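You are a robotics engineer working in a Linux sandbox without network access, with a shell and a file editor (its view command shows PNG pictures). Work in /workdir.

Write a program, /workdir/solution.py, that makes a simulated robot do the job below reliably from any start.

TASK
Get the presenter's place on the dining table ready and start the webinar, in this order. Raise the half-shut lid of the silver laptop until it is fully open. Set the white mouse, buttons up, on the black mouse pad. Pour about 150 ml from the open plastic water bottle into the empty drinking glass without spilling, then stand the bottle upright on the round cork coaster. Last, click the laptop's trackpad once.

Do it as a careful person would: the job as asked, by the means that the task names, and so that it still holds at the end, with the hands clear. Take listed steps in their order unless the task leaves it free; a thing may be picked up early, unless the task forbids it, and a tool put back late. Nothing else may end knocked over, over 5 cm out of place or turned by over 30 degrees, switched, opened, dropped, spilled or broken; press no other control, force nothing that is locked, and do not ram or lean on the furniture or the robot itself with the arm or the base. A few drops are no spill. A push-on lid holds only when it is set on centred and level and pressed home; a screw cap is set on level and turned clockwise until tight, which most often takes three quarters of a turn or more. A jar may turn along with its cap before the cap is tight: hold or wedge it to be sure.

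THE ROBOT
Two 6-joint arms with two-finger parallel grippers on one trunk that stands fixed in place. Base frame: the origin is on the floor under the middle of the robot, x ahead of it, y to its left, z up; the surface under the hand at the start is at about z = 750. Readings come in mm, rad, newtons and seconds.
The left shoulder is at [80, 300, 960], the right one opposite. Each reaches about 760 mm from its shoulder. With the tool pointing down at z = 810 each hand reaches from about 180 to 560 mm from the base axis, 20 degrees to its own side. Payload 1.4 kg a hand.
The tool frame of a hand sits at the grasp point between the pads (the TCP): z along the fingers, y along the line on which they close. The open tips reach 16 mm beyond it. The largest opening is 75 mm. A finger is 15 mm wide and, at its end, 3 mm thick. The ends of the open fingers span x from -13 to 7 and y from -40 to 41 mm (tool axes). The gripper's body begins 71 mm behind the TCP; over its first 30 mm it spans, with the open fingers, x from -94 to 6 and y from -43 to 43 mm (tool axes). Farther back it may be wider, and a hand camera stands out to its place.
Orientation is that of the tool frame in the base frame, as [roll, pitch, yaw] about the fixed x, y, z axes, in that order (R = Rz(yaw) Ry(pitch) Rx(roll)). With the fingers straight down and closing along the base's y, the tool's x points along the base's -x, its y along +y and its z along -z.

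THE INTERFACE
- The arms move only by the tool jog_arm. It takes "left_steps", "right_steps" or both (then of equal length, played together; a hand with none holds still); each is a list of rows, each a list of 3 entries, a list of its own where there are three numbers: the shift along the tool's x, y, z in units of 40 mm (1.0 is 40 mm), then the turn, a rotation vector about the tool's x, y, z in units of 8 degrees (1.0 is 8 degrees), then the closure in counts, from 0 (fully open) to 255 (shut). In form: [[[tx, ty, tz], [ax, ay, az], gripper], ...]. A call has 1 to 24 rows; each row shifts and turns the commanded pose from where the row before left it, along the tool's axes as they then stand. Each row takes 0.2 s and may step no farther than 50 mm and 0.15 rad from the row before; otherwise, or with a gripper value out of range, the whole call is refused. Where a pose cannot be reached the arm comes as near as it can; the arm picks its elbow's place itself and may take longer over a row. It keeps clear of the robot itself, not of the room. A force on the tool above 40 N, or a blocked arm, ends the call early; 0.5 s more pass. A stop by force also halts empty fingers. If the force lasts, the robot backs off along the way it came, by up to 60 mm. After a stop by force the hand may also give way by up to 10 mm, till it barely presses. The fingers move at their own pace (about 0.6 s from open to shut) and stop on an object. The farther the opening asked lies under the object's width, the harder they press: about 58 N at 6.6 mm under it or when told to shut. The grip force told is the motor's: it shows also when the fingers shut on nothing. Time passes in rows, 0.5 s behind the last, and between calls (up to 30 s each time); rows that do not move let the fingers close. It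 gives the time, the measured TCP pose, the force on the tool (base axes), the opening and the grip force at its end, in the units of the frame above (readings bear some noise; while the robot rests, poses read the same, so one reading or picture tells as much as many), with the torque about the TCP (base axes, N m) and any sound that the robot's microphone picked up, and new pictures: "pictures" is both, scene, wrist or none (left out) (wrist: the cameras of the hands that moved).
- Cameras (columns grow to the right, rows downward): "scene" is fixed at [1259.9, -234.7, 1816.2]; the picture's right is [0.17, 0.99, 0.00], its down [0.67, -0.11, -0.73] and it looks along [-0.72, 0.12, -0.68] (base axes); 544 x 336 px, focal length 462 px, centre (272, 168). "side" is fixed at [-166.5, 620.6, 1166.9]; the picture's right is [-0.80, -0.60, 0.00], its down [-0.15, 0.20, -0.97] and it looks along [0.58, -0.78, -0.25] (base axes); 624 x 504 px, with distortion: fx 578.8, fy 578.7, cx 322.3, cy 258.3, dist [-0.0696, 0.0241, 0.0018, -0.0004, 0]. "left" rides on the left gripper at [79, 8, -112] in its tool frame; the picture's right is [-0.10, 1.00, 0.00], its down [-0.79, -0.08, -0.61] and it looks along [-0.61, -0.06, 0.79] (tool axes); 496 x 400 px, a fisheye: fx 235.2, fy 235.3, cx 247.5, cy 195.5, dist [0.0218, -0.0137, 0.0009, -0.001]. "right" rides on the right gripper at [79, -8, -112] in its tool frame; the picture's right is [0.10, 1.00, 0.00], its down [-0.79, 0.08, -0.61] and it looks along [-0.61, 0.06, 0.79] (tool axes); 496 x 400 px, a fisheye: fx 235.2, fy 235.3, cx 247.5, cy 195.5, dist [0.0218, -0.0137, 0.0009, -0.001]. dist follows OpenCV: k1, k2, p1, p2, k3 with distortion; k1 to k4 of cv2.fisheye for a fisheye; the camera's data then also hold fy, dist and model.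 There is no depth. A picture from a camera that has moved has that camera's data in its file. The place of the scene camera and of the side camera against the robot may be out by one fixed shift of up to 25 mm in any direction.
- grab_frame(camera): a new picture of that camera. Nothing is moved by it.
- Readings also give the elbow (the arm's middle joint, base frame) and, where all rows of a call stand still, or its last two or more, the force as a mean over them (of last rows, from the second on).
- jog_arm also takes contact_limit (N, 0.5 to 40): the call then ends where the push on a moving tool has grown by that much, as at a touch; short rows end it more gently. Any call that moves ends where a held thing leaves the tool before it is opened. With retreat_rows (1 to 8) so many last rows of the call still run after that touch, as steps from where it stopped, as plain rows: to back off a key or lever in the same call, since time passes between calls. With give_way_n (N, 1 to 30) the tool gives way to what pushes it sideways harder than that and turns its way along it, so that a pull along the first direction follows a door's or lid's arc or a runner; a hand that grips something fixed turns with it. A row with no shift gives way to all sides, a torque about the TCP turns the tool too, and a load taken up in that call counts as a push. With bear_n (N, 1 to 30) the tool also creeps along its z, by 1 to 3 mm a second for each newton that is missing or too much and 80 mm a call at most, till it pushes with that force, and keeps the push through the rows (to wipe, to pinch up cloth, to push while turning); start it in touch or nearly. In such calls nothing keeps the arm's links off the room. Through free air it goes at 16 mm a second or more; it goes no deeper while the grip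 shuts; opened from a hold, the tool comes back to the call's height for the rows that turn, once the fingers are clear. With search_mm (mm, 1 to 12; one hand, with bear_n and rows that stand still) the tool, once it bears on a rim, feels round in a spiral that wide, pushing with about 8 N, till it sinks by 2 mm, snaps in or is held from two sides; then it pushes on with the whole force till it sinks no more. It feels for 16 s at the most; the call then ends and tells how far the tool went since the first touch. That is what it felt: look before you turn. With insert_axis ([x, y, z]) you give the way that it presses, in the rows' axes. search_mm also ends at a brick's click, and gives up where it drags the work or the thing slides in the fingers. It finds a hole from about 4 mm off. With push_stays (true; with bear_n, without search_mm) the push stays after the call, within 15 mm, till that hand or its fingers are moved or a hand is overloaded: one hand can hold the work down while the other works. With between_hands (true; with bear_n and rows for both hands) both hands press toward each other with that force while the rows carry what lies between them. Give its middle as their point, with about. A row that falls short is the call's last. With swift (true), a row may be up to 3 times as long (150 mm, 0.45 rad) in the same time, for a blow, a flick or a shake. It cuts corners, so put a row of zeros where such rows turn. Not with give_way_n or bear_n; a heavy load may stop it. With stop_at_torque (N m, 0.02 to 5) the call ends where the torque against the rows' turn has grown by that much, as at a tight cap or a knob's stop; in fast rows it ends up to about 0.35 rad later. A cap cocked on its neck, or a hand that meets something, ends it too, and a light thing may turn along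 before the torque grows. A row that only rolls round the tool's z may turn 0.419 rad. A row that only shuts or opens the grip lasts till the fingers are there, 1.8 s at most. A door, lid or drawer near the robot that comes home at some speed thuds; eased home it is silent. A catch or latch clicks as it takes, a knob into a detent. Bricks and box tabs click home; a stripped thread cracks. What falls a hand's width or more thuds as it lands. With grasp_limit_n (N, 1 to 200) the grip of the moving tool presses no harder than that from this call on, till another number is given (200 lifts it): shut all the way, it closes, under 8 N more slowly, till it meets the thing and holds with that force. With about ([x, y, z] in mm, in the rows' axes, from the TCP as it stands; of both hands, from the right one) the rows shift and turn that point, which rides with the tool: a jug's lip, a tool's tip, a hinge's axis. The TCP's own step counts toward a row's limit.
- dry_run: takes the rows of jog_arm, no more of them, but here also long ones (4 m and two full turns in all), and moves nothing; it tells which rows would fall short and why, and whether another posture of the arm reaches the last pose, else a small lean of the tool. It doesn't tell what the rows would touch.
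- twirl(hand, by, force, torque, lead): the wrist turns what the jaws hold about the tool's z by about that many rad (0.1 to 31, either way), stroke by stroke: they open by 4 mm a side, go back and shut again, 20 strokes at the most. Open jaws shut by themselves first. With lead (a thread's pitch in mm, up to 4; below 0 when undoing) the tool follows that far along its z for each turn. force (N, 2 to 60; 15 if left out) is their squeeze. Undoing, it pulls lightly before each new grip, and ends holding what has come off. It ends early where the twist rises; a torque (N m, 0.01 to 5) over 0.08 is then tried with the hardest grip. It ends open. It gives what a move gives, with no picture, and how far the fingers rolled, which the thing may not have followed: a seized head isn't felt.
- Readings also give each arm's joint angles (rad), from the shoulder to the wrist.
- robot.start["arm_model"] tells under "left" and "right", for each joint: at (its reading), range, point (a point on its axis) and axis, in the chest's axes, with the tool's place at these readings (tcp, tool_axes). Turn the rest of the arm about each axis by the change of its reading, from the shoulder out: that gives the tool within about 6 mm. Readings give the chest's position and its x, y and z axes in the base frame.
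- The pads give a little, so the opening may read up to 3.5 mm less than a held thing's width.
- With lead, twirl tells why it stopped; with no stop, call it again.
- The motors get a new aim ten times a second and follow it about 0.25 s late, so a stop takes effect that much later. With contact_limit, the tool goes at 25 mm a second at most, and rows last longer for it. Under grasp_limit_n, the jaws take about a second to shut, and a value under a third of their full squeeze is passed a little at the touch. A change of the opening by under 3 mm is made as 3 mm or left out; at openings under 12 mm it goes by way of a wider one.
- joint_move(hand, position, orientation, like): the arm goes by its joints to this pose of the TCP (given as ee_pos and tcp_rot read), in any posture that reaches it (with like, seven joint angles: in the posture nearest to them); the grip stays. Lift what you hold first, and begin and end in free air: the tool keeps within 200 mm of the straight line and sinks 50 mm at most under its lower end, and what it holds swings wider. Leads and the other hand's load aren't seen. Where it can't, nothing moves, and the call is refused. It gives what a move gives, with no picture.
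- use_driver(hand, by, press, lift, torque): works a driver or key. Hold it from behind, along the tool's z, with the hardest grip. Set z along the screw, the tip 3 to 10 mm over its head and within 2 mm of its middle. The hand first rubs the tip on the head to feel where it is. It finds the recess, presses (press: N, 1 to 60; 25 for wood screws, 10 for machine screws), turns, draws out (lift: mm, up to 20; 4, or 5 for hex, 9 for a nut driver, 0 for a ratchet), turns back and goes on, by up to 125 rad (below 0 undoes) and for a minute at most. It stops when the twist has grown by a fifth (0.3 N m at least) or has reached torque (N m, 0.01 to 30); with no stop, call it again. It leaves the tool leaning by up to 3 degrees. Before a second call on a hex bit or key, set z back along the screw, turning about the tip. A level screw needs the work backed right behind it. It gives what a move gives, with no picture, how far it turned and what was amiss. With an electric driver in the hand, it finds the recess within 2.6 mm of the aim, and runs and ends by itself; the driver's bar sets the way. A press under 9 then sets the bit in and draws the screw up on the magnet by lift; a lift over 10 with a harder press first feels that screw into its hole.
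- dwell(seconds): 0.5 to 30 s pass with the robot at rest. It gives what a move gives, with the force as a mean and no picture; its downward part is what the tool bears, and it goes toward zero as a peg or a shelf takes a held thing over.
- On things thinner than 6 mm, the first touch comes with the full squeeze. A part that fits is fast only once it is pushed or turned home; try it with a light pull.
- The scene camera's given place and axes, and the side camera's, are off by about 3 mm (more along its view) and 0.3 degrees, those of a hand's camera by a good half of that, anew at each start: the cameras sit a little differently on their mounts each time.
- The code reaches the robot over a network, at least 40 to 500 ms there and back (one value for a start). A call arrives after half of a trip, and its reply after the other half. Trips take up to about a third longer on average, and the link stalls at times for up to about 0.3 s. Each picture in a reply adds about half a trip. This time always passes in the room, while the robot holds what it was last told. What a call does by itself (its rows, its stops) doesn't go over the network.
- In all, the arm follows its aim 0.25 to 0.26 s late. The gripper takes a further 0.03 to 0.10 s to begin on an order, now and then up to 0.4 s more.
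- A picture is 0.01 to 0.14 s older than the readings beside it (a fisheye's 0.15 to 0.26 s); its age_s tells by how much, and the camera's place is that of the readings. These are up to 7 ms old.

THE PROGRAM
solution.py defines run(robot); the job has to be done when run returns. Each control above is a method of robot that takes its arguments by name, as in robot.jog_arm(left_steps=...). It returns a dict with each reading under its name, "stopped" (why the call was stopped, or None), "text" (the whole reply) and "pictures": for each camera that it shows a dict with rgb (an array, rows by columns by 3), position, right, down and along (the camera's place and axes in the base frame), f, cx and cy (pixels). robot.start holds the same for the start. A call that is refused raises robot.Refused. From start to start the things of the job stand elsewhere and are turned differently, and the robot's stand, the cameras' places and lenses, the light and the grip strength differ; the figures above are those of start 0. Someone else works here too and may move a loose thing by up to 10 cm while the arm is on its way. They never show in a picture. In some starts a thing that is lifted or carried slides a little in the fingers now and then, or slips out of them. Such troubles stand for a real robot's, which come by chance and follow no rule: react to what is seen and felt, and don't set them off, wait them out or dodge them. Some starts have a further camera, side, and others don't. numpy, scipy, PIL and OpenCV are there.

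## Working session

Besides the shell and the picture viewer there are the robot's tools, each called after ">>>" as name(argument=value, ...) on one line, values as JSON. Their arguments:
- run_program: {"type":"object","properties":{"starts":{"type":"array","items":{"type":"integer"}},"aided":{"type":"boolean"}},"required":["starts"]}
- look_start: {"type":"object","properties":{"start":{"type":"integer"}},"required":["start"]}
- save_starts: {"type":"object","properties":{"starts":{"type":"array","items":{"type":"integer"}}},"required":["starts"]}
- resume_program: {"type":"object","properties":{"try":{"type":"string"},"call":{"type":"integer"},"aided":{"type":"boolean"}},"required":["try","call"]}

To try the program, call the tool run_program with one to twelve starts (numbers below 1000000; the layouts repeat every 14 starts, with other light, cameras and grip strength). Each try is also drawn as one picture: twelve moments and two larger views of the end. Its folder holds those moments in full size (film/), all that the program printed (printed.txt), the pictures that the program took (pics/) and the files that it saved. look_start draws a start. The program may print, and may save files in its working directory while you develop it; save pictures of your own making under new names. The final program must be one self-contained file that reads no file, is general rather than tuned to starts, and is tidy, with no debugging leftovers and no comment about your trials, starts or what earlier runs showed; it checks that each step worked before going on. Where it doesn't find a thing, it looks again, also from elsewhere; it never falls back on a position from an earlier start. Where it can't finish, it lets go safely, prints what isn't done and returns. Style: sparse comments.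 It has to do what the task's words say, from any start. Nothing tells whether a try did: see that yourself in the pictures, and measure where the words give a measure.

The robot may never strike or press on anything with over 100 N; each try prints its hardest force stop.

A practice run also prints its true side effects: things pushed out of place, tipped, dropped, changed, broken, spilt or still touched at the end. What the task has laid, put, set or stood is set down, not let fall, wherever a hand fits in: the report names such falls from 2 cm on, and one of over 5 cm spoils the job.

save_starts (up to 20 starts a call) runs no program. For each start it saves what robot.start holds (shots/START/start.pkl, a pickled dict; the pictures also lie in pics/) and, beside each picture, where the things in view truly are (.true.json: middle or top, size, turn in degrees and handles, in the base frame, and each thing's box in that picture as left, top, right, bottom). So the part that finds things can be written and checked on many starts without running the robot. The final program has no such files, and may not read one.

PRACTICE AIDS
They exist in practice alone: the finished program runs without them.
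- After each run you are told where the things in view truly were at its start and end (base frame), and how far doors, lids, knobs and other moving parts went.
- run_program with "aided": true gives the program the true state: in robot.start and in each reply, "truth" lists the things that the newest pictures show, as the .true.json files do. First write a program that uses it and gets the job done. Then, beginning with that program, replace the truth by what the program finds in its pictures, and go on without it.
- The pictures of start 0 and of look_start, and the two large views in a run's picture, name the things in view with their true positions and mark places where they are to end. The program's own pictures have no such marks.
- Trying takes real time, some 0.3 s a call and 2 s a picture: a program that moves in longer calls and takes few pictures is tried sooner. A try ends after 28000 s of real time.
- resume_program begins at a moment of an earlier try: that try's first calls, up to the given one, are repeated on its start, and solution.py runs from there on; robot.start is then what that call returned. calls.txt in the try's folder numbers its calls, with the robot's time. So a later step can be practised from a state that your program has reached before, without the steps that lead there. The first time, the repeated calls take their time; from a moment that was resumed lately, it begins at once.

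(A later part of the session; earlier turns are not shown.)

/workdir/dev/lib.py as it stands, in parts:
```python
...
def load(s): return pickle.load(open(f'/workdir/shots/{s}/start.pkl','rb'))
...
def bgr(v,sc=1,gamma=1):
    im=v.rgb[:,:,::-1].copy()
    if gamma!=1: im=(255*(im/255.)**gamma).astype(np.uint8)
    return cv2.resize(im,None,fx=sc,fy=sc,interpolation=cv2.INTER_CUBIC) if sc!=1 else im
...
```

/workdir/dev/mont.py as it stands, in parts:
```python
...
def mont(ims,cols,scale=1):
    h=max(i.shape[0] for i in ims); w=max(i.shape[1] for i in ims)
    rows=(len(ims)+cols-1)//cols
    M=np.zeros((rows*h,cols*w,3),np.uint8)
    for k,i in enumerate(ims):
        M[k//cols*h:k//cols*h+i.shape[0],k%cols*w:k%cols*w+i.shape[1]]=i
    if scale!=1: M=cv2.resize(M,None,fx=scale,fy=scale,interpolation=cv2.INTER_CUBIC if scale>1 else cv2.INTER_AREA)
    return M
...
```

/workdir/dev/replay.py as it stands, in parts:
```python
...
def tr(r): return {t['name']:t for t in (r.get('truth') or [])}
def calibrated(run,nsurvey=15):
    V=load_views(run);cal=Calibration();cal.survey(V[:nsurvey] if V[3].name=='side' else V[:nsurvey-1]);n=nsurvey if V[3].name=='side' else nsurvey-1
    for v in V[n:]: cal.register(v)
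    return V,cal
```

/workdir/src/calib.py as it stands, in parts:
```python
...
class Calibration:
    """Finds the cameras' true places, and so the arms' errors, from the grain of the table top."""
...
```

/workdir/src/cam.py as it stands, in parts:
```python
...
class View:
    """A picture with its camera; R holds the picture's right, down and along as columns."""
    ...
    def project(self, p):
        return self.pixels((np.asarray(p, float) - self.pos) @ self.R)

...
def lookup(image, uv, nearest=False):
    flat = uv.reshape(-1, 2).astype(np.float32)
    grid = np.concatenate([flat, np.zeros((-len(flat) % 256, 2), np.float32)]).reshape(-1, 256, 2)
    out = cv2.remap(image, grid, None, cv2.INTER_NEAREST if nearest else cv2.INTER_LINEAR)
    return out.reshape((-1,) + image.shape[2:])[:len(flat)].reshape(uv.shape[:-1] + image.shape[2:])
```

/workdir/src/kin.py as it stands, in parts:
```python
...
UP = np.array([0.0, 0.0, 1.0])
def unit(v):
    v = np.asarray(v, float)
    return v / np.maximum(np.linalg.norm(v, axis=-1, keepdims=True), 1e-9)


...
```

```bash
cd /workdir; cat > dev/a7.py <<'EOF'
exec(open('/workdir/dev/replay.py').read())
log=pickle.load(open('runs/008_start19/log.pkl','rb'))
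for n,(name,k,r) in enumerate(log):
    t=tr(r).get('drinking glass')
    if n>20: print(n,name,r.get('time_s'),t and t['centre'],r.get('right_ee_pos'))
    if n>36: break
EOF
python3 dev/a7.py
```

```text
21 grab_frame None [353.0, -187.0, 805.0] None
22 jog_arm 34.2 [353.0, -187.0, 805.0] [426.2, -246.1, 1060.7]
23 grab_frame None [353.0, -187.0, 805.0] None
24 jog_arm 38.6 [353.0, -187.0, 805.0] [401.2, -291.7, 1061.0]
25 grab_frame None [353.0, -187.0, 805.0] None
26 jog_arm 41.0 [353.0, -187.0, 805.0] [255.2, -362.0, 1054.7]
27 grab_frame None [353.0, -187.0, 805.0] None
28 jog_arm 48.9 [406.0, -221.0, 805.0] [336.9, -225.3, 885.7]
29 grab_frame None [406.0, -221.0, 805.0] None
30 jog_arm 54.5 [406.0, -221.0, 805.0] [351.7, -252.5, 870.1]
31 grab_frame None [406.0, -221.0, 805.0] None
32 jog_arm 57.5 [406.0, -221.0, 805.0] [461.4, -232.9, 944.1]
33 grab_frame None [406.0, -221.0, 805.0] None
34 jog_arm 60.9 [406.0, -221.0, 805.0] [413.8, -88.1, 951.2]
35 grab_frame None [406.0, -221.0, 805.0] None
36 jog_arm 64.6 [406.0, -221.0, 805.0] [410.8, -385.0, 848.8]
37 grab_frame None [406.0, -221.0, 805.0] None
```

>>> run_program(starts=[18,22,23,24,25,26,27], aided=true)

```text
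start 18: the program ran to its end; ended at 95 s after 46 calls; force stops 0; side effects: none; picture: runs/009_start18/film.png
truly, at the start (base frame, mm): laptop lid middle [646.0, 111.0, 847.0], turned to 44.8 degrees (shut 0.0, open 105.0); computer mouse middle [326.0, -26.0, 764.0], turned -59.0 degrees; mouse pad middle [374.0, 202.0, 762.0], turned 0.0 degrees; water bottle middle [532.0, -190.0, 856.0], turned 126.0 degrees; drinking glass middle [340.0, -179.0, 805.0], turned 161.0 degrees; cork coaster middle [349.0, -312.0, 753.0], turned 30.0 degrees; trackpad middle [701.0, 209.0, 765.0], slid to -0.0 (shut 0.0, open 1.0); right arrow key middle [556.0, 215.0, 764.0], slid to -0.0 (shut 0.0, open 2.0); right shift key middle [557.0, 192.0, 764.0], slid to -0.0 (shut 0.0, open 2.0); delete key middle [523.0, 145.0, 764.0], slid to -0.0 (shut 0.0, open 2.0); down arrow key middle [573.0, 205.0, 764.0], slid to -0.0 (shut 0.0, open 2.0); power key middle [510.0, 133.0, 764.0], slid to -0.0 (shut 0.0, open 2.0); up arrow key middle [589.0, 196.0, 764.0], slid to -0.0 (shut 0.0, open 2.0); slash key middle [584.0, 177.0, 764.0], slid to -0.0 (shut 0.0, open 2.0); lid middle [600.0, -400.0, 756.0], turned 0.0 degrees; left arrow key middle [606.0, 187.0, 764.0], slid to -0.0 (shut 0.0, open 2.0)
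truly, at the end (base frame, mm): laptop lid middle [646.0, 111.0, 847.0], turned to 44.8 degrees (shut 0.0, open 105.0); computer mouse middle [326.0, -26.0, 764.0], turned -59.0 degrees; mouse pad middle [374.0, 202.0, 762.0], turned 0.0 degrees; water bottle middle [532.0, -190.0, 856.0], turned 126.0 degrees; drinking glass middle [340.0, -179.0, 805.0], turned 161.0 degrees; cork coaster middle [349.0, -312.0, 753.0], turned 30.0 degrees; trackpad middle [701.0, 209.0, 765.0], slid to -0.0 (shut 0.0, open 1.0); backslash key middle [528.0, 165.0, 764.0], slid to -0.0 (shut 0.0, open 2.0); delete key middle [523.0, 145.0, 764.0], slid to -0.0 (shut 0.0, open 2.0); enter key middle [543.0, 178.0, 764.0], slid to -0.0 (shut 0.0, open 2.0); right arrow key middle [556.0, 215.0, 764.0], slid to -0.0 (shut 0.0, open 2.0); right shift key middle [557.0, 192.0, 764.0], slid to -0.0 (shut 0.0, open 2.0); right bracket key middle [545.0, 155.0, 764.0], slid to -0.0 (shut 0.0, open 2.0); down arrow key middle [573.0, 205.0, 764.0], slid to -0.0 (shut 0.0, open 2.0); quote key middle [566.0, 165.0, 764.0], slid to -0.0 (shut 0.0, open 2.0); left bracket key middle [561.0, 146.0, 764.0], slid to -0.0 (shut 0.0, open 2.0)
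truly, parts that move: laptop lid turns from 0 (shut) to 105 (open) degrees: 44.8 at the start, 44.8 to 44.8 on the way, 44.8 at the end; trackpad slides from 0 (shut) to 1 (open) mm: -0 at the start, -0 to -0 on the way, -0 at the end; right arrow key slides from 0 (shut) to 2 (open) mm: -0 at the start, -0 to -0 on the way, -0 at the end; right shift key slides from 0 (shut) to 2 (open) mm: -0 at the start, -0 to -0 on the way, -0 at the end; delete key slides from 0 (shut) to 2 (open) mm: -0 at the start, -0 to -0 on the way, -0 at the end; down arrow key slides from 0 (shut) to 2 (open) mm: -0 at the start, -0 to -0 on the way, -0 at the end; power key slides from 0 (shut) to 2 (open) mm: -0 at the start, -0 to -0 on the way, -0 at the end; up arrow key slides from 0 (shut) to 2 (open) mm: -0 at the start, -0 to -0 on the way, -0 at the end
[238, 138, 110, 302, 122, 140, 158, 122, 103, 199, 200, 167, 142, 159, 239]
[63, 44, 122, 118, 49, 44, 36, 45, 66]

start 22: the program ran to its end; ended at 81 s after 46 calls; force stops 0; side effects: water glass tipped; water glass was pushed out of place; picture: runs/009_start22/film.png
truly, at the start (base frame, mm): laptop lid middle [596.0, 111.0, 847.0], turned to 44.8 degrees (shut 0.0, open 105.0); computer mouse middle [268.0, 0.0, 764.0], turned 167.0 degrees; mouse pad middle [324.0, 202.0, 762.0], turned 0.0 degrees; water bottle middle [574.0, -183.0, 856.0], turned -166.0 degrees; drinking glass middle [406.0, -123.0, 805.0], turned 131.0 degrees; cork coaster middle [384.0, -264.0, 753.0], turned 116.0 degrees; trackpad middle [651.0, 209.0, 765.0], slid to -0.0 (shut 0.0, open 1.0); right arrow key middle [506.0, 215.0, 764.0], slid to -0.0 (shut 0.0, open 2.0); right shift key middle [507.0,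 192.0, 764.0], slid to -0.0 (shut 0.0, open 2.0); enter key middle [493.0, 178.0, 764.0], slid to -0.0 (shut 0.0, open 2.0); down arrow key middle [523.0, 205.0, 764.0], slid to -0.0 (shut 0.0, open 2.0); backslash key middle [478.0, 165.0, 764.0], slid to -0.0 (shut 0.0, open 2.0); delete key middle [473.0, 145.0, 764.0], slid to -0.0 (shut 0.0, open 2.0); right bracket key middle [495.0, 155.0, 764.0], slid to -0.0 (shut 0.0, open 2.0); up arrow key middle [539.0, 196.0, 764.0], slid to -0.0 (shut 0.0, open 2.0); slash key middle [534.0, 177.0, 764.0], slid to -0.0 (shut 0.0, open 2.0)
truly, at the end (base frame, mm): laptop lid middle [596.0, 111.0, 847.0], turned to 44.8 degrees (shut 0.0, open 105.0); computer mouse middle [267.0, 1.0, 764.0], turned 168.0 degrees; mouse pad middle [324.0, 202.0, 762.0], turned 0.0 degrees; water bottle middle [574.0, -183.0, 856.0], turned -166.0 degrees; drinking glass middle [333.0, -23.0, 793.0], turned 94.0 degrees; cork coaster middle [384.0, -264.0, 753.0], turned 116.0 degrees; trackpad middle [651.0, 209.0, 765.0], slid to -0.0 (shut 0.0, open 1.0); enter key middle [493.0, 178.0, 764.0], slid to -0.0 (shut 0.0, open 2.0); right arrow key middle [506.0, 215.0, 764.0], slid to -0.0 (shut 0.0, open 2.0); right shift key middle [507.0, 192.0, 764.0], slid to -0.0 (shut 0.0, open 2.0); down arrow key middle [523.0, 205.0, 764.0], slid to -0.0 (shut 0.0, open 2.0); quote key middle [516.0, 165.0, 764.0], slid to -0.0 (shut 0.0, open 2.0); left bracket key middle [511.0, 146.0, 764.0], slid to -0.0 (shut 0.0, open 2.0); up arrow key middle [539.0, 196.0, 764.0], slid to -0.0 (shut 0.0, open 2.0); slash key middle [534.0, 177.0, 764.0], slid to -0.0 (shut 0.0, open 2.0); semicolon key middle [533.0, 155.0, 764.0], slid to -0.0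 (shut 0.0, open 2.0)
truly, parts that move: laptop lid turns from 0 (shut) to 105 (open) degrees: 44.8 at the start, 44.8 to 44.8 on the way, 44.8 at the end; trackpad slides from 0 (shut) to 1 (open) mm: -0 at the start, -0 to -0 on the way, -0 at the end; right arrow key slides from 0 (shut) to 2 (open) mm: -0 at the start, -0 to -0 on the way, -0 at the end; right shift key slides from 0 (shut) to 2 (open) mm: -0 at the start, -0 to -0 on the way, -0 at the end; enter key slides from 0 (shut) to 2 (open) mm: -0 at the start, -0 to -0 on the way, -0 at the end; down arrow key slides from 0 (shut) to 2 (open) mm: -0 at the start, -0 to -0 on the way, -0 at the end; backslash key slides from 0 (shut) to 2 (open) mm: -0 at the start, -0 to -0 on the way, -0 at the end; delete key slides from 0 (shut) to 2 (open) mm: -0 at the start, -0 to -0 on the way, -0 at the end
[239, 134, 102, 322, 125, 118, 151, 129, 103, 211, 205, 152, 157, 171, 263]
[84, 52, 91, 96, 97, 49, 24, 33, 36]

start 23: the program ran to its end; ended at 79 s after 47 calls; force stops 0; side effects: none; picture: runs/009_start23/film.png
truly, at the start (base frame, mm): laptop lid middle [696.0, 111.0, 847.0], turned to 44.8 degrees (shut 0.0, open 105.0); computer mouse middle [427.0, -6.0, 764.0], turned -104.0 degrees; mouse pad middle [424.0, 202.0, 762.0], turned 0.0 degrees; water bottle middle [599.0, -141.0, 856.0], turned -99.0 degrees; drinking glass middle [402.0, -96.0, 805.0], turned 88.0 degrees; cork coaster middle [550.0, -287.0, 753.0], turned 76.0 degrees; trackpad middle [751.0, 209.0, 765.0], slid to -0.0 (shut 0.0, open 1.0); right arrow key middle [606.0, 215.0, 764.0], slid to -0.0 (shut 0.0, open 2.0); down arrow key middle [623.0, 205.0, 764.0], slid to -0.0 (shut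 0.0, open 2.0); lid middle [650.0, -400.0, 756.0], turned 0.0 degrees; right mouse button middle [448.0, -27.0, 767.0], slid to -0.0 (shut 0.0, open 1.0); left mouse button middle [456.0, 3.0, 767.0], slid to -0.0 (shut 0.0, open 1.0); laptop middle [717.0, 149.0, 758.0], turned 151.0 degrees; slide clicker middle [650.0, -550.0, 759.0], turned 0.0 degrees; clicker back button middle [656.0, -550.0, 768.0], slid to -0.0 (shut 0.0, open 2.0); space key middle [732.0, 144.0, 764.0], slid to -0.0 (shut 0.0, open 2.0)
truly, at the end (base frame, mm): laptop lid middle [696.0, 111.0, 847.0], turned to 44.8 degrees (shut 0.0, open 105.0); computer mouse middle [427.0, -6.0, 764.0], turned -104.0 degrees; mouse pad middle [424.0, 202.0, 762.0], turned 0.0 degrees; water bottle middle [599.0, -141.0, 856.0], turned -99.0 degrees; drinking glass middle [402.0, -96.0, 805.0], turned 88.0 degrees; cork coaster middle [550.0, -287.0, 753.0], turned 76.0 degrees; trackpad middle [751.0, 209.0, 765.0], slid to -0.0 (shut 0.0, open 1.0); backslash key middle [578.0, 165.0, 764.0], slid to -0.0 (shut 0.0, open 2.0); delete key middle [573.0, 145.0, 764.0], slid to -0.0 (shut 0.0, open 2.0); enter key middle [593.0, 178.0, 764.0], slid to -0.0 (shut 0.0, open 2.0); right arrow key middle [606.0, 215.0, 764.0], slid to -0.0 (shut 0.0, open 2.0); right shift key middle [607.0, 192.0, 764.0], slid to -0.0 (shut 0.0, open 2.0); right bracket key middle [595.0, 155.0, 764.0], slid to -0.0 (shut 0.0, open 2.0); down arrow key middle [623.0, 205.0, 764.0], slid to -0.0 (shut 0.0, open 2.0); quote key middle [616.0, 165.0, 764.0], slid to -0.0 (shut 0.0, open 2.0); left bracket key middle [611.0, 146.0, 764.0], slid to -0.0 (shut 0.0, open 2.0)
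truly, parts that move: laptop lid turns from 0 (shut) to 105 (open) degrees: 44.8 at the start, 44.8 to 44.8 on the way, 44.8 at the end; trackpad slides from 0 (shut) to 1 (open) mm: -0 at the start, -0 to -0 on the way, -0 at the end; right arrow key slides from 0 (shut) to 2 (open) mm: -0 at the start, -0 to -0 on the way, -0 at the end; down arrow key slides from 0 (shut) to 2 (open) mm: -0 at the start, -0 to -0 on the way, -0 at the end; right mouse button slides from 0 (shut) to 1 (open) mm: -0 at the start, -0 to -0 on the way, -0 at the end; left mouse button slides from 0 (shut) to 1 (open) mm: -0 at the start, -0 to -0 on the way, -0 at the end; clicker back button slides from 0 (shut) to 2 (open) mm: -0 at the start, -0 to -0 on the way, -0 at the end; space key slides from 0 (shut) to 2 (open) mm: -0 at the start, -0 to -0 on the way, -0 at the end
[191, 109, 84, 258, 101, 114, 157, 110, 113, 181, 199, 181, 134, 183, 206]
[66, 45, 86, 86, 75, 32, 40, 40, 76]

start 24: the program ran to its end; ended at 96 s after 46 calls; force stops 0; side effects: none; picture: runs/009_start24/film.png
truly, at the start (base frame, mm): laptop lid middle [596.0, 161.0, 847.0], turned to 44.8 degrees (shut 0.0, open 105.0); computer mouse middle [303.0, 6.0, 764.0], turned 23.0 degrees; mouse pad middle [324.0, 252.0, 762.0], turned 0.0 degrees; water bottle middle [543.0, -84.0, 856.0], turned -47.0 degrees; drinking glass middle [306.0, -156.0, 805.0], turned -18.0 degrees; cork coaster middle [447.0, -231.0, 753.0], turned 160.0 degrees; trackpad middle [651.0, 259.0, 765.0], slid to -0.0 (shut 0.0, open 1.0); right arrow key middle [506.0, 265.0, 764.0], slid to -0.0 (shut 0.0, open 2.0); enter key middle [493.0, 228.0, 764.0], slid to -0.0 (shut 0.0, open 2.0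); right shift key middle [507.0, 242.0, 764.0], slid to -0.0 (shut 0.0, open 2.0); down arrow key middle [523.0, 255.0, 764.0], slid to -0.0 (shut 0.0, open 2.0); up arrow key middle [539.0, 246.0, 764.0], slid to -0.0 (shut 0.0, open 2.0); slash key middle [534.0, 227.0, 764.0], slid to -0.0 (shut 0.0, open 2.0); lid middle [550.0, -350.0, 756.0], turned 0.0 degrees; left arrow key middle [556.0, 237.0, 764.0], slid to -0.0 (shut 0.0, open 2.0); laptop middle [617.0, 199.0, 758.0], turned 151.0 degrees
truly, at the end (base frame, mm): laptop lid middle [596.0, 161.0, 847.0], turned to 44.8 degrees (shut 0.0, open 105.0); computer mouse middle [303.0, 6.0, 764.0], turned 23.0 degrees; mouse pad middle [324.0, 252.0, 762.0], turned 0.0 degrees; water bottle middle [543.0, -84.0, 856.0], turned -47.0 degrees; drinking glass middle [306.0, -156.0, 805.0], turned -18.0 degrees; cork coaster middle [447.0, -231.0, 753.0], turned 160.0 degrees; trackpad middle [651.0, 259.0, 765.0], slid to -0.0 (shut 0.0, open 1.0); delete key middle [473.0, 195.0, 764.0], slid to -0.0 (shut 0.0, open 2.0); enter key middle [493.0, 228.0, 764.0], slid to -0.0 (shut 0.0, open 2.0); right arrow key middle [506.0, 265.0, 764.0], slid to -0.0 (shut 0.0, open 2.0); right shift key middle [507.0, 242.0, 764.0], slid to -0.0 (shut 0.0, open 2.0); down arrow key middle [523.0, 255.0, 764.0], slid to -0.0 (shut 0.0, open 2.0); quote key middle [516.0, 215.0, 764.0], slid to -0.0 (shut 0.0, open 2.0); slash key middle [534.0, 227.0, 764.0], slid to -0.0 (shut 0.0, open 2.0); up arrow key middle [539.0, 246.0, 764.0], slid to -0.0 (shut 0.0, open 2.0); semicolon key middle [533.0, 205.0, 764.0], slid to -0.0 (shut 0.0, open 2.0)
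truly, parts that move: laptop lid turns from 0 (shut) to 105 (open) degrees: 44.8 at the start, 44.8 to 44.8 on the way, 44.8 at the end; trackpad slides from 0 (shut) to 1 (open) mm: -0 at the start, -0 to -0 on the way, -0 at the end; right arrow key slides from 0 (shut) to 2 (open) mm: -0 at the start, -0 to -0 on the way, -0 at the end; enter key slides from 0 (shut) to 2 (open) mm: -0 at the start, -0 to -0 on the way, -0 at the end; right shift key slides from 0 (shut) to 2 (open) mm: -0 at the start, -0 to -0 on the way, -0 at the end; down arrow key slides from 0 (shut) to 2 (open) mm: -0 at the start, -0 to -0 on the way, -0 at the end; up arrow key slides from 0 (shut) to 2 (open) mm: -0 at the start, -0 to -0 on the way, -0 at the end; slash key slides from 0 (shut) to 2 (open) mm: -0 at the start, -0 to -0 on the way, -0 at the end
[102, 142, 108, 222, 138, 129, 144, 104, 95, 218, 207, 171, 147, 176, 101]
[95, 44, 89, 92, 113, 43, 35, 46, 61]

start 25: the program ran to its end; ended at 78 s after 46 calls; force stops 0; side effects: none; picture: runs/009_start25/film.png
truly, at the start (base frame, mm): laptop lid middle [596.0, 61.0, 847.0], turned to 44.8 degrees (shut 0.0, open 105.0); computer mouse middle [288.0, -90.0, 764.0], turned -53.0 degrees; mouse pad middle [324.0, 152.0, 762.0], turned 0.0 degrees; water bottle middle [569.0, -214.0, 856.0], turned 32.0 degrees; drinking glass middle [399.0, -211.0, 805.0], turned 32.0 degrees; cork coaster middle [418.0, -393.0, 753.0], turned 151.0 degrees; trackpad middle [651.0, 159.0, 765.0], slid to -0.0 (shut 0.0, open 1.0); right arrow key middle [506.0, 165.0, 764.0], slid to -0.0 (shut 0.0, open 2.0); down arrow key middle [523.0, 155.0, 764.0], slid to -0.0 (shut 0.0, open 2.0); right shift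 key middle [507.0, 142.0, 764.0], slid to -0.0 (shut 0.0, open 2.0); enter key middle [493.0, 128.0, 764.0], slid to -0.0 (shut 0.0, open 2.0); backslash key middle [478.0, 115.0, 764.0], slid to -0.0 (shut 0.0, open 2.0); up arrow key middle [539.0, 146.0, 764.0], slid to -0.0 (shut 0.0, open 2.0); lid middle [550.0, -450.0, 756.0], turned 0.0 degrees; right bracket key middle [495.0, 105.0, 764.0], slid to -0.0 (shut 0.0, open 2.0); delete key middle [473.0, 95.0, 764.0], slid to -0.0 (shut 0.0, open 2.0)
truly, at the end (base frame, mm): laptop lid middle [596.0, 61.0, 847.0], turned to 44.8 degrees (shut 0.0, open 105.0); computer mouse middle [288.0, -90.0, 764.0], turned -53.0 degrees; mouse pad middle [324.0, 152.0, 762.0], turned 0.0 degrees; water bottle middle [569.0, -214.0, 856.0], turned 32.0 degrees; drinking glass middle [399.0, -211.0, 805.0], turned 32.0 degrees; cork coaster middle [418.0, -393.0, 753.0], turned 151.0 degrees; trackpad middle [651.0, 159.0, 765.0], slid to -0.0 (shut 0.0, open 1.0); backslash key middle [478.0, 115.0, 764.0], slid to -0.0 (shut 0.0, open 2.0); right arrow key middle [506.0, 165.0, 764.0], slid to -0.0 (shut 0.0, open 2.0); enter key middle [493.0, 128.0, 764.0], slid to -0.0 (shut 0.0, open 2.0); delete key middle [473.0, 95.0, 764.0], slid to -0.0 (shut 0.0, open 2.0); right shift key middle [507.0, 142.0, 764.0], slid to -0.0 (shut 0.0, open 2.0); power key middle [460.0, 83.0, 764.0], slid to -0.0 (shut 0.0, open 2.0); right bracket key middle [495.0, 105.0, 764.0], slid to -0.0 (shut 0.0, open 2.0); down arrow key middle [523.0, 155.0, 764.0], slid to -0.0 (shut 0.0, open 2.0); quote key middle [516.0, 115.0, 764.0], slid to -0.0 (shut 0.0, open 2.0)
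truly, parts that move: laptop lid turns from 0 (shut) to 105 (open) degrees: 44.8 at the start, 44.8 to 44.8 on the way, 44.8 at the end; trackpad slides from 0 (shut) to 1 (open) mm: -0 at the start, -0 to -0 on the way, -0 at the end; right arrow key slides from 0 (shut) to 2 (open) mm: -0 at the start, -0 to -0 on the way, -0 at the end; down arrow key slides from 0 (shut) to 2 (open) mm: -0 at the start, -0 to -0 on the way, -0 at the end; right shift key slides from 0 (shut) to 2 (open) mm: -0 at the start, -0 to -0 on the way, -0 at the end; enter key slides from 0 (shut) to 2 (open) mm: -0 at the start, -0 to -0 on the way, -0 at the end; backslash key slides from 0 (shut) to 2 (open) mm: -0 at the start, -0 to -0 on the way, -0 at the end; up arrow key slides from 0 (shut) to 2 (open) mm: -0 at the start, -0 to -0 on the way, -0 at the end
[159, 128, 93, 231, 117, 108, 127, 118, 97, 193, 201, 154, 128, 147, 168]
[82, 60, 87, 76, 76, 68, 43, 43, 57]

start 26: the program ran to its end; ended at 86 s after 46 calls; force stops 0; side effects: none; picture: runs/009_start26/film.png
truly, at the start (base frame, mm): laptop lid middle [646.0, 111.0, 847.0], turned to 44.8 degrees (shut 0.0, open 105.0); computer mouse middle [351.0, -46.0, 764.0], turned -114.0 degrees; mouse pad middle [374.0, 202.0, 762.0], turned 0.0 degrees; water bottle middle [543.0, -122.0, 856.0], turned 72.0 degrees; drinking glass middle [319.0, -156.0, 805.0], turned -31.0 degrees; cork coaster middle [561.0, -316.0, 753.0], turned 85.0 degrees; trackpad middle [701.0, 209.0, 765.0], slid to -0.0 (shut 0.0, open 1.0); right arrow key middle [556.0, 215.0, 764.0], slid to -0.0 (shut 0.0, open 2.0); right shift key middle [557.0, 192.0, 764.0], slid to -0.0 (shut 0.0, open 2.0); down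 arrow key middle [573.0, 205.0, 764.0], slid to -0.0 (shut 0.0, open 2.0); up arrow key middle [589.0, 196.0, 764.0], slid to -0.0 (shut 0.0, open 2.0); right mouse button middle [368.0, -71.0, 767.0], slid to -0.0 (shut 0.0, open 1.0); lid middle [600.0, -400.0, 756.0], turned 0.0 degrees; mouse wheel middle [374.0, -56.0, 768.0], turned to 0.0 degrees (shut 0.0, open 360.0); left arrow key middle [606.0, 187.0, 764.0], slid to -0.0 (shut 0.0, open 2.0); left mouse button middle [381.0, -42.0, 767.0], slid to -0.0 (shut 0.0, open 1.0)
truly, at the end (base frame, mm): laptop lid middle [646.0, 111.0, 847.0], turned to 44.8 degrees (shut 0.0, open 105.0); computer mouse middle [351.0, -46.0, 764.0], turned -114.0 degrees; mouse pad middle [374.0, 202.0, 762.0], turned 0.0 degrees; water bottle middle [543.0, -122.0, 856.0], turned 72.0 degrees; drinking glass middle [319.0, -156.0, 805.0], turned -31.0 degrees; cork coaster middle [561.0, -316.0, 753.0], turned 85.0 degrees; trackpad middle [701.0, 209.0, 765.0], slid to -0.0 (shut 0.0, open 1.0); backslash key middle [528.0, 165.0, 764.0], slid to -0.0 (shut 0.0, open 2.0); delete key middle [523.0, 145.0, 764.0], slid to -0.0 (shut 0.0, open 2.0); enter key middle [543.0, 178.0, 764.0], slid to -0.0 (shut 0.0, open 2.0); right bracket key middle [545.0, 155.0, 764.0], slid to -0.0 (shut 0.0, open 2.0); right arrow key middle [556.0, 215.0, 764.0], slid to -0.0 (shut 0.0, open 2.0); right shift key middle [557.0, 192.0, 764.0], slid to -0.0 (shut 0.0, open 2.0); down arrow key middle [573.0, 205.0, 764.0], slid to -0.0 (shut 0.0, open 2.0); quote key middle [566.0, 165.0, 764.0], slid to -0.0 (shut 0.0, open 2.0); slash key middle [584.0, 177.0, 764.0], slid to -0.0 (shut 0.0, open 2.0)
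truly, parts that move: laptop lid turns from 0 (shut) to 105 (open) degrees: 44.8 at the start, 44.8 to 44.8 on the way, 44.8 at the end; trackpad slides from 0 (shut) to 1 (open) mm: -0 at the start, -0 to -0 on the way, -0 at the end; right arrow key slides from 0 (shut) to 2 (open) mm: -0 at the start, -0 to -0 on the way, -0 at the end; right shift key slides from 0 (shut) to 2 (open) mm: -0 at the start, -0 to -0 on the way, -0 at the end; down arrow key slides from 0 (shut) to 2 (open) mm: -0 at the start, -0 to -0 on the way, -0 at the end; up arrow key slides from 0 (shut) to 2 (open) mm: -0 at the start, -0 to -0 on the way, -0 at the end; right mouse button slides from 0 (shut) to 1 (open) mm: -0 at the start, -0 to -0 on the way, -0 at the end; mouse wheel turns from 0 (shut) to 360 (open) degrees: 0 at the start, 0 to 0 on the way, 0 at the end
[205, 137, 105, 300, 117, 137, 154, 118, 99, 193, 199, 192, 137, 161, 214]
[78, 52, 88, 103, 80, 29, 33, 34, 57]

start 27: the program ran to its end; ended at 80 s after 46 calls; force stops 0; side effects: none; picture: runs/009_start27/film.png
truly, at the start (base frame, mm): laptop lid middle [646.0, 161.0, 847.0], turned to 44.8 degrees (shut 0.0, open 105.0); computer mouse middle [347.0, 22.0, 764.0], turned -86.0 degrees; mouse pad middle [374.0, 252.0, 762.0], turned 0.0 degrees; water bottle middle [556.0, -56.0, 856.0], turned -10.0 degrees; drinking glass middle [355.0, -73.0, 805.0], turned 137.0 degrees; cork coaster middle [334.0, -254.0, 753.0], turned -7.0 degrees; trackpad middle [701.0, 259.0, 765.0], slid to -0.0 (shut 0.0, open 1.0); backslash key middle [528.0, 215.0, 764.0], slid to -0.0 (shut 0.0, open 2.0); delete key middle [523.0, 195.0, 764.0], slid to -0.0 (shut 0.0, open 2.0); right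 arrow key middle [556.0, 265.0, 764.0], slid to -0.0 (shut 0.0, open 2.0); enter key middle [543.0, 228.0, 764.0], slid to -0.0 (shut 0.0, open 2.0); right shift key middle [557.0, 242.0, 764.0], slid to -0.0 (shut 0.0, open 2.0); right bracket key middle [545.0, 205.0, 764.0], slid to -0.0 (shut 0.0, open 2.0); down arrow key middle [573.0, 255.0, 764.0], slid to -0.0 (shut 0.0, open 2.0); quote key middle [566.0, 215.0, 764.0], slid to -0.0 (shut 0.0, open 2.0); up arrow key middle [589.0, 246.0, 764.0], slid to -0.0 (shut 0.0, open 2.0)
truly, at the end (base frame, mm): laptop lid middle [646.0, 161.0, 847.0], turned to 44.8 degrees (shut 0.0, open 105.0); computer mouse middle [347.0, 22.0, 764.0], turned -86.0 degrees; mouse pad middle [374.0, 252.0, 762.0], turned 0.0 degrees; water bottle middle [556.0, -56.0, 856.0], turned -10.0 degrees; drinking glass middle [355.0, -73.0, 805.0], turned 137.0 degrees; cork coaster middle [334.0, -254.0, 753.0], turned -7.0 degrees; trackpad middle [701.0, 259.0, 765.0], slid to -0.0 (shut 0.0, open 1.0); backslash key middle [528.0, 215.0, 764.0], slid to -0.0 (shut 0.0, open 2.0); delete key middle [523.0, 195.0, 764.0], slid to -0.0 (shut 0.0, open 2.0); enter key middle [543.0, 228.0, 764.0], slid to -0.0 (shut 0.0, open 2.0); right arrow key middle [556.0, 265.0, 764.0], slid to -0.0 (shut 0.0, open 2.0); right shift key middle [557.0, 242.0, 764.0], slid to -0.0 (shut 0.0, open 2.0); down arrow key middle [573.0, 255.0, 764.0], slid to -0.0 (shut 0.0, open 2.0); quote key middle [566.0, 215.0, 764.0], slid to -0.0 (shut 0.0, open 2.0); slash key middle [584.0, 227.0, 764.0], slid to -0.0 (shut 0.0, open 2.0); up arrow key middle [589.0, 246.0, 764.0], slid to -0.0 (shut 0.0, open 2.0)
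truly, parts that move: laptop lid turns from 0 (shut) to 105 (open) degrees: 44.8 at the start, 44.8 to 44.8 on the way, 44.8 at the end; trackpad slides from 0 (shut) to 1 (open) mm: -0 at the start, -0 to -0 on the way, -0 at the end; backslash key slides from 0 (shut) to 2 (open) mm: -0 at the start, -0 to -0 on the way, -0 at the end; delete key slides from 0 (shut) to 2 (open) mm: -0 at the start, -0 to -0 on the way, -0 at the end; right arrow key slides from 0 (shut) to 2 (open) mm: -0 at the start, -0 to -0 on the way, -0 at the end; enter key slides from 0 (shut) to 2 (open) mm: -0 at the start, -0 to -0 on the way, -0 at the end; right shift key slides from 0 (shut) to 2 (open) mm: -0 at the start, -0 to -0 on the way, -0 at the end; right bracket key slides from 0 (shut) to 2 (open) mm: -0 at the start, -0 to -0 on the way, -0 at the end
[230, 131, 94, 251, 116, 128, 171, 111, 102, 211, 205, 193, 158, 180, 250]
[78, 48, 79, 108, 73, 39, 26, 54, 60]
```

```bash
cd /workdir; cat > dev/a7.py <<'EOF'
exec(open('/workdir/dev/replay.py').read())
log=pickle.load(open('runs/009_start22/log.pkl','rb'))
for n,(name,k,r) in enumerate(log):
    t=tr(r).get('drinking glass')
    if n>25 and name=='jog_arm': print(n,list(k),r.get('time_s'),t and (t['centre'],t['tilt']),r.get('right_ee_pos'),r.get('right_tcp_rot'))
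EOF
python3 dev/a7.py
```

```text
26 ['right_steps'] 40.1 ([406.0, -123.0, 805.0], 0) [259.5, -358.9, 1054.8] [3.131, 0.505, 2.838]
28 ['right_steps'] 48.7 ([371.0, -60.0, 805.0], 0) [377.7, -167.1, 883.0] [2.337, -0.136, 2.447]
30 ['right_steps'] 54.2 ([371.0, -60.0, 805.0], 0) [400.5, -188.5, 866.1] [3.032, 0.557, -1.916]
32 ['right_steps'] 57.5 ([371.0, -60.0, 805.0], 0) [487.8, -273.2, 937.7] [2.817, 0.642, -2.847]
34 ['right_steps'] 61.0 ([371.0, -60.0, 805.0], 0) [460.7, -154.4, 940.0] [-2.545, 0.552, -3.049]
36 ['right_steps'] 64.3 ([371.0, -60.0, 805.0], 0) [353.7, -262.1, 850.5] [-3.107, -0.051, -2.978]
38 ['right_steps'] 67.2 ([371.0, -60.0, 805.0], 0) [263.2, -360.4, 1050.8] [3.136, 0.506, 2.883]
39 ['left_steps'] 71.7 ([375.0, -60.0, 807.0], 4) [263.1, -360.5, 1050.7] [3.134, 0.506, 2.882]
41 ['left_steps'] 74.5 ([334.0, -25.0, 797.0], 67) [263.0, -360.5, 1050.6] [3.134, 0.506, 2.882]
43 ['left_steps'] 77.2 ([333.0, -23.0, 793.0], 74) [262.3, -360.1, 1049.8] [3.133, 0.504, 2.88]
45 ['left_steps'] 80.2 ([333.0, -23.0, 793.0], 74) [262.1, -360.1, 1049.6] [3.133, 0.504, 2.88]
```

```bash
cd /workdir; mkdir -p cache; cat >> dev/replay.py <<'EOF'
RUNS=sorted([os.path.basename(p) for p in glob.glob('/workdir/runs/00[89]_start*')],key=lambda r:int(r.split('start')[1]))
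def cached(run):
    f=f'/workdir/cache/{run}.pkl'
    if not os.path.exists(f):
        V,cal=calibrated(run)
        try: notes=dict((c,n) for n,c in pickle.load(open(f'/workdir/runs/{run}/notes.pkl','rb')))
        except Exception: notes={}
        T={}
        for v in V:
            v.note=notes.get(v.call);T=dict(T,**{t['name']:t for t in v.truth or []});v.T=T;v.reading={k:x for k,x in v.reading.items() if k not in('pictures','truth')}
        pickle.dump(([dict(v.__dict__,grey=None) for v in V],cal.x,cal.grain,cal.known),open(f,'wb'))
    D,x,grain,known=pickle.load(open(f,'rb'));V=[]
    for d in D:
        v=View.__new__(View);v.__dict__.update(d);v.grey=v.rgb.astype(np.float32).mean(-1);V.append(v)
    cal=Calibration();cal.x[:]=x;cal.grain,cal.known=grain,known
    return V,cal
def upright(v,c,size=(150,170),px=0.5,gamma=0.7):
    c=np.array(c,float);d=unit(c-v.pos);r=unit(np.cross(d,UP));u=np.cross(r,d)
    a,b=np.meshgrid(np.arange(-size[0]/2,size[0]/2,px),np.arange(size[1]/2,-size[1]/2,-px))
    uv=v.project(c+a[...,None]*r+b[...,None]*u).astype(np.float32)
    return cv2.remap(bgr(v,1,gamma),uv,None,cv2.INTER_CUBIC)
def label(im,s): cv2.putText(im,str(s),(3,14),0,0.45,(0,255,255),1);return im
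EOF
cat > dev/a8.py <<'EOF'
exec(open('/workdir/dev/replay.py').read())
ims=[]
for run in RUNS:
    V,cal=cached(run)
    if run in RUNS[::2]:
        sel=[v for v in V if v.note is None and v.name=='right'][1:5:2]+[v for v in V if v.note is None and v.name=='left'][3:4]+[v for v in V if v.name=='scene'][-1:]+[v for v in V if v.name=='side'][:1]+[v for v in V if v.note=='glass']
        sel=(sel+sel[-1:]*2)[:8]
        ims+=[label(upright(v,v.T['drinking glass']['centre'],(130,150),0.8),run[-2:]+v.name[:2]) for v in sel]
cv2.imwrite('view/a.png',mont(ims,8))
EOF
time python3 dev/a8.py
```

```text
real	1m24.960s
user	1m35.284s
sys	0m1.901s
```

View /workdir/view/a.png

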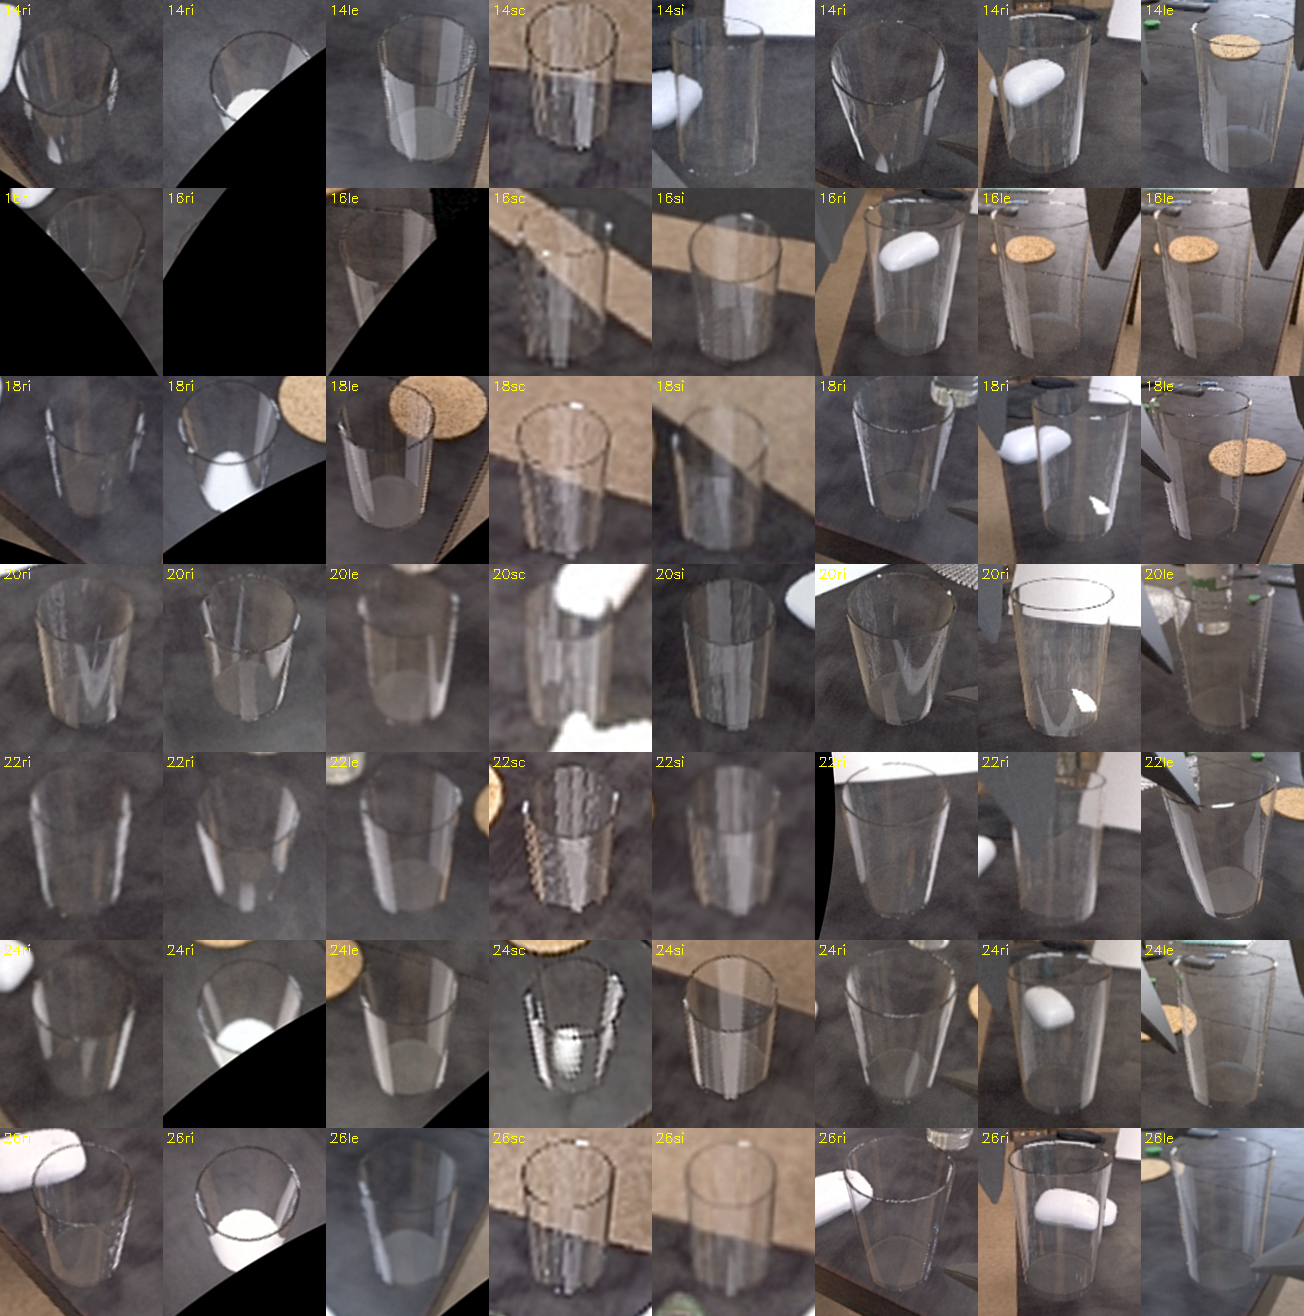

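```bash
cd /workdir; cat > dev/see0.py <<'EOF'
exec(open('/workdir/dev/replay.py').read())
def edge_map(view,blur):
    cache=view.__dict__.setdefault('edges',{})
    if blur not in cache:
        image=cv2.GaussianBlur(np.log(view.rgb.astype(np.float32)+25),(0,0),0.6)
        gx,gy=cv2.Scharr(image,-1,1,0),cv2.Scharr(image,-1,0,1)
        xx,yy,xy=(gx*gx).sum(-1),(gy*gy).sum(-1),(gx*gy).sum(-1)
        free=cv2.erode(view.free,np.ones((5,5),np.uint8),borderValue=0)
        energy=xx+yy
        scale=2*cv2.GaussianBlur(energy,(0,0),2+blur)+2*np.median(energy[free>0])
        t=cv2.GaussianBlur(np.dstack([yy-xx,-2*xy]),(0,0),blur)
        cache[blur]=np.dstack([t*(free/scale)[...,None],free]).astype(np.float32)
    return cache[blur]
def contour(view,P,T,blur):
    uv=view.project(P);d=unit(view.project(P+T)-uv);e=lookup(edge_map(view,blur),uv)
    return e[...,0]*(d[...,0]**2-d[...,1]**2)+e[...,1]*2*d[...,0]*d[...,1],e[...,2]
def ring(view,c,z,r,a0=-np.pi,a1=np.pi,n=32):
    to=view.pos-c;a=np.arctan2(to[...,1],to[...,0])[...,None]+a0+(np.arange(n)+.5)/n*(a1-a0)
    u=np.stack([np.cos(a),np.sin(a),0*a],-1)
    return c[...,None,:]+np.asarray(z)[...,None,None]*UP+np.asarray(r)[...,None,None]*u,np.cross(UP,u)
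def sides(view,c,z,r,slope=0.):
    to=view.pos-c;dist=np.hypot(to[...,0],to[...,1])[...,None];az=np.arctan2(to[...,1],to[...,0])[...,None]
    half=np.arccos(np.clip((r+slope*(to[...,2:]-z))/dist,-1,1));P=[];T=[]
    for s in(-1,1):
        a=az+s*half;u=np.stack([np.cos(a),np.sin(a),0*a],-1);P.append(c[...,None,:]+z[...,None]*UP+r[...,None]*u);T.append(UP+np.asarray(slope)[...,None]*u)
    return np.concatenate(P,-2),np.concatenate(T,-2)
def cat(*parts): return [np.concatenate(p,-2) for p in zip(*parts)]
def glass_c(v,c): z=np.linspace(8,104,10);return cat(ring(v,c,110,35),sides(v,c,z,28+z*7.5/110,7.5/110))
def bottle_c(v,c): z=np.linspace(12,125,12);return cat(ring(v,c,66,31.5,-1.3,1.3,12),ring(v,c,120,31.5,-1.3,1.3,12),sides(v,c,z,0*z+31.5))
def coaster_c(v,c): return cat(ring(v,c,6,50,1.57,4.71,16),ring(v,c,2,50,-1.57,1.57,16))
def total(views,f,c,blur):
    return sum(contour(v,*f(v,c),blur)[0].mean(-1) for v in views)
def best(views,f,c0,half,step,blur):
    g=np.arange(-half,half+.01,step);C=np.stack(np.meshgrid(g,g,0,indexing='ij'),-1).reshape(-1,3)+c0
    s=total(views,f,C,blur);return C[s.argmax()],s.max()
def usable(V,name):
    c=V[-1].T[name]['centre'];return [v for v in V if name in v.T and np.allclose(v.T[name]['centre'],c,atol=1.5)]
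EOF
cat > dev/a9.py <<'EOF'
exec(open('/workdir/dev/see0.py').read())
out={}
for run in RUNS:
    V,cal=cached(run);s=run[-2:]+' '
    if run.endswith('22'): V=[v for v in V if v.call<38]
    for name,f in(('cork coaster',coaster_c),('water bottle',bottle_c),('drinking glass',glass_c)):
        U=usable(V,name);c0=np.r_[U[-1].T[name]['centre'][:2],750]
        c,_=best(U,f,c0,20,2,1.2);c,sc=best(U,f,c,3,.5,.7);out[run,name]=c
        s+=f'{name[:5]} {(c-c0)[:2]} {sc/len(U):.2f} | '
    print(s)
pickle.dump(out,open('cache/fit0.pkl','wb'))
EOF
time python3 dev/a9.py
```

```text
14 cork  [-14.   -1.5] 0.53 | water [-15.   -1.5] 0.31 | drink [-14.   -1.5] 0.24 | 
15 cork  [ 9.5 -2.5] 0.71 | water [ 8.  -0.5] 0.31 | drink [ 5. -2.] 0.23 | 
16 cork  [11.5  4. ] 0.60 | water [11.  3.] 0.41 | drink [12.5  4. ] 0.22 | 
17 cork  [3. 0.] 0.71 | water [0. 0.] 0.36 | drink [-0.5  1.5] 0.29 | 
18 cork  [18.5  2. ] 0.58 | water [15.5  2.5] 0.34 | drink [16.5  0.5] 0.28 | 
19 cork  [-14.  -3.] 0.59 | water [-11.5  -3.5] 0.34 | drink [-14.   -2.5] 0.26 | 
20 cork  [ 3. -3.] 0.50 | water [ 1. -2.] 0.32 | drink [-0.5 -2.5] 0.32 | 
21 cork  [-1.5 -1.5] 0.76 | water [-2.  -0.5] 0.31 | drink [-0.5  0. ] 0.30 | 
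22 cork  [-2. -1.] 0.71 | water [-4.  -1.5] 0.36 | drink [-4.  -1.5] 0.29 | 
23 cork  [-6.5  0. ] 0.77 | water [-8.5  0. ] 0.39 | drink [-6.5  0.5] 0.28 | 
24 cork  [-1.  -4.5] 0.78 | water [-1. -5.] 0.31 | drink [-1.  -1.5] 0.25 | 
25 cork  [ 1.5 -3. ] 0.56 | water [-1.  -1.5] 0.26 | drink [ 1. -1.] 0.26 | 
26 cork  [ 0.  -4.5] 0.81 | water [ 0.  -3.5] 0.38 | drink [ 0.5 -1.5] 0.25 | 
27 cork  [0.5 0.5] 0.62 | water [-1.   1.5] 0.37 | drink [-0.5  1.5] 0.29 | 
real	0m17.506s
user	0m17.383s
sys	0m0.200s
```

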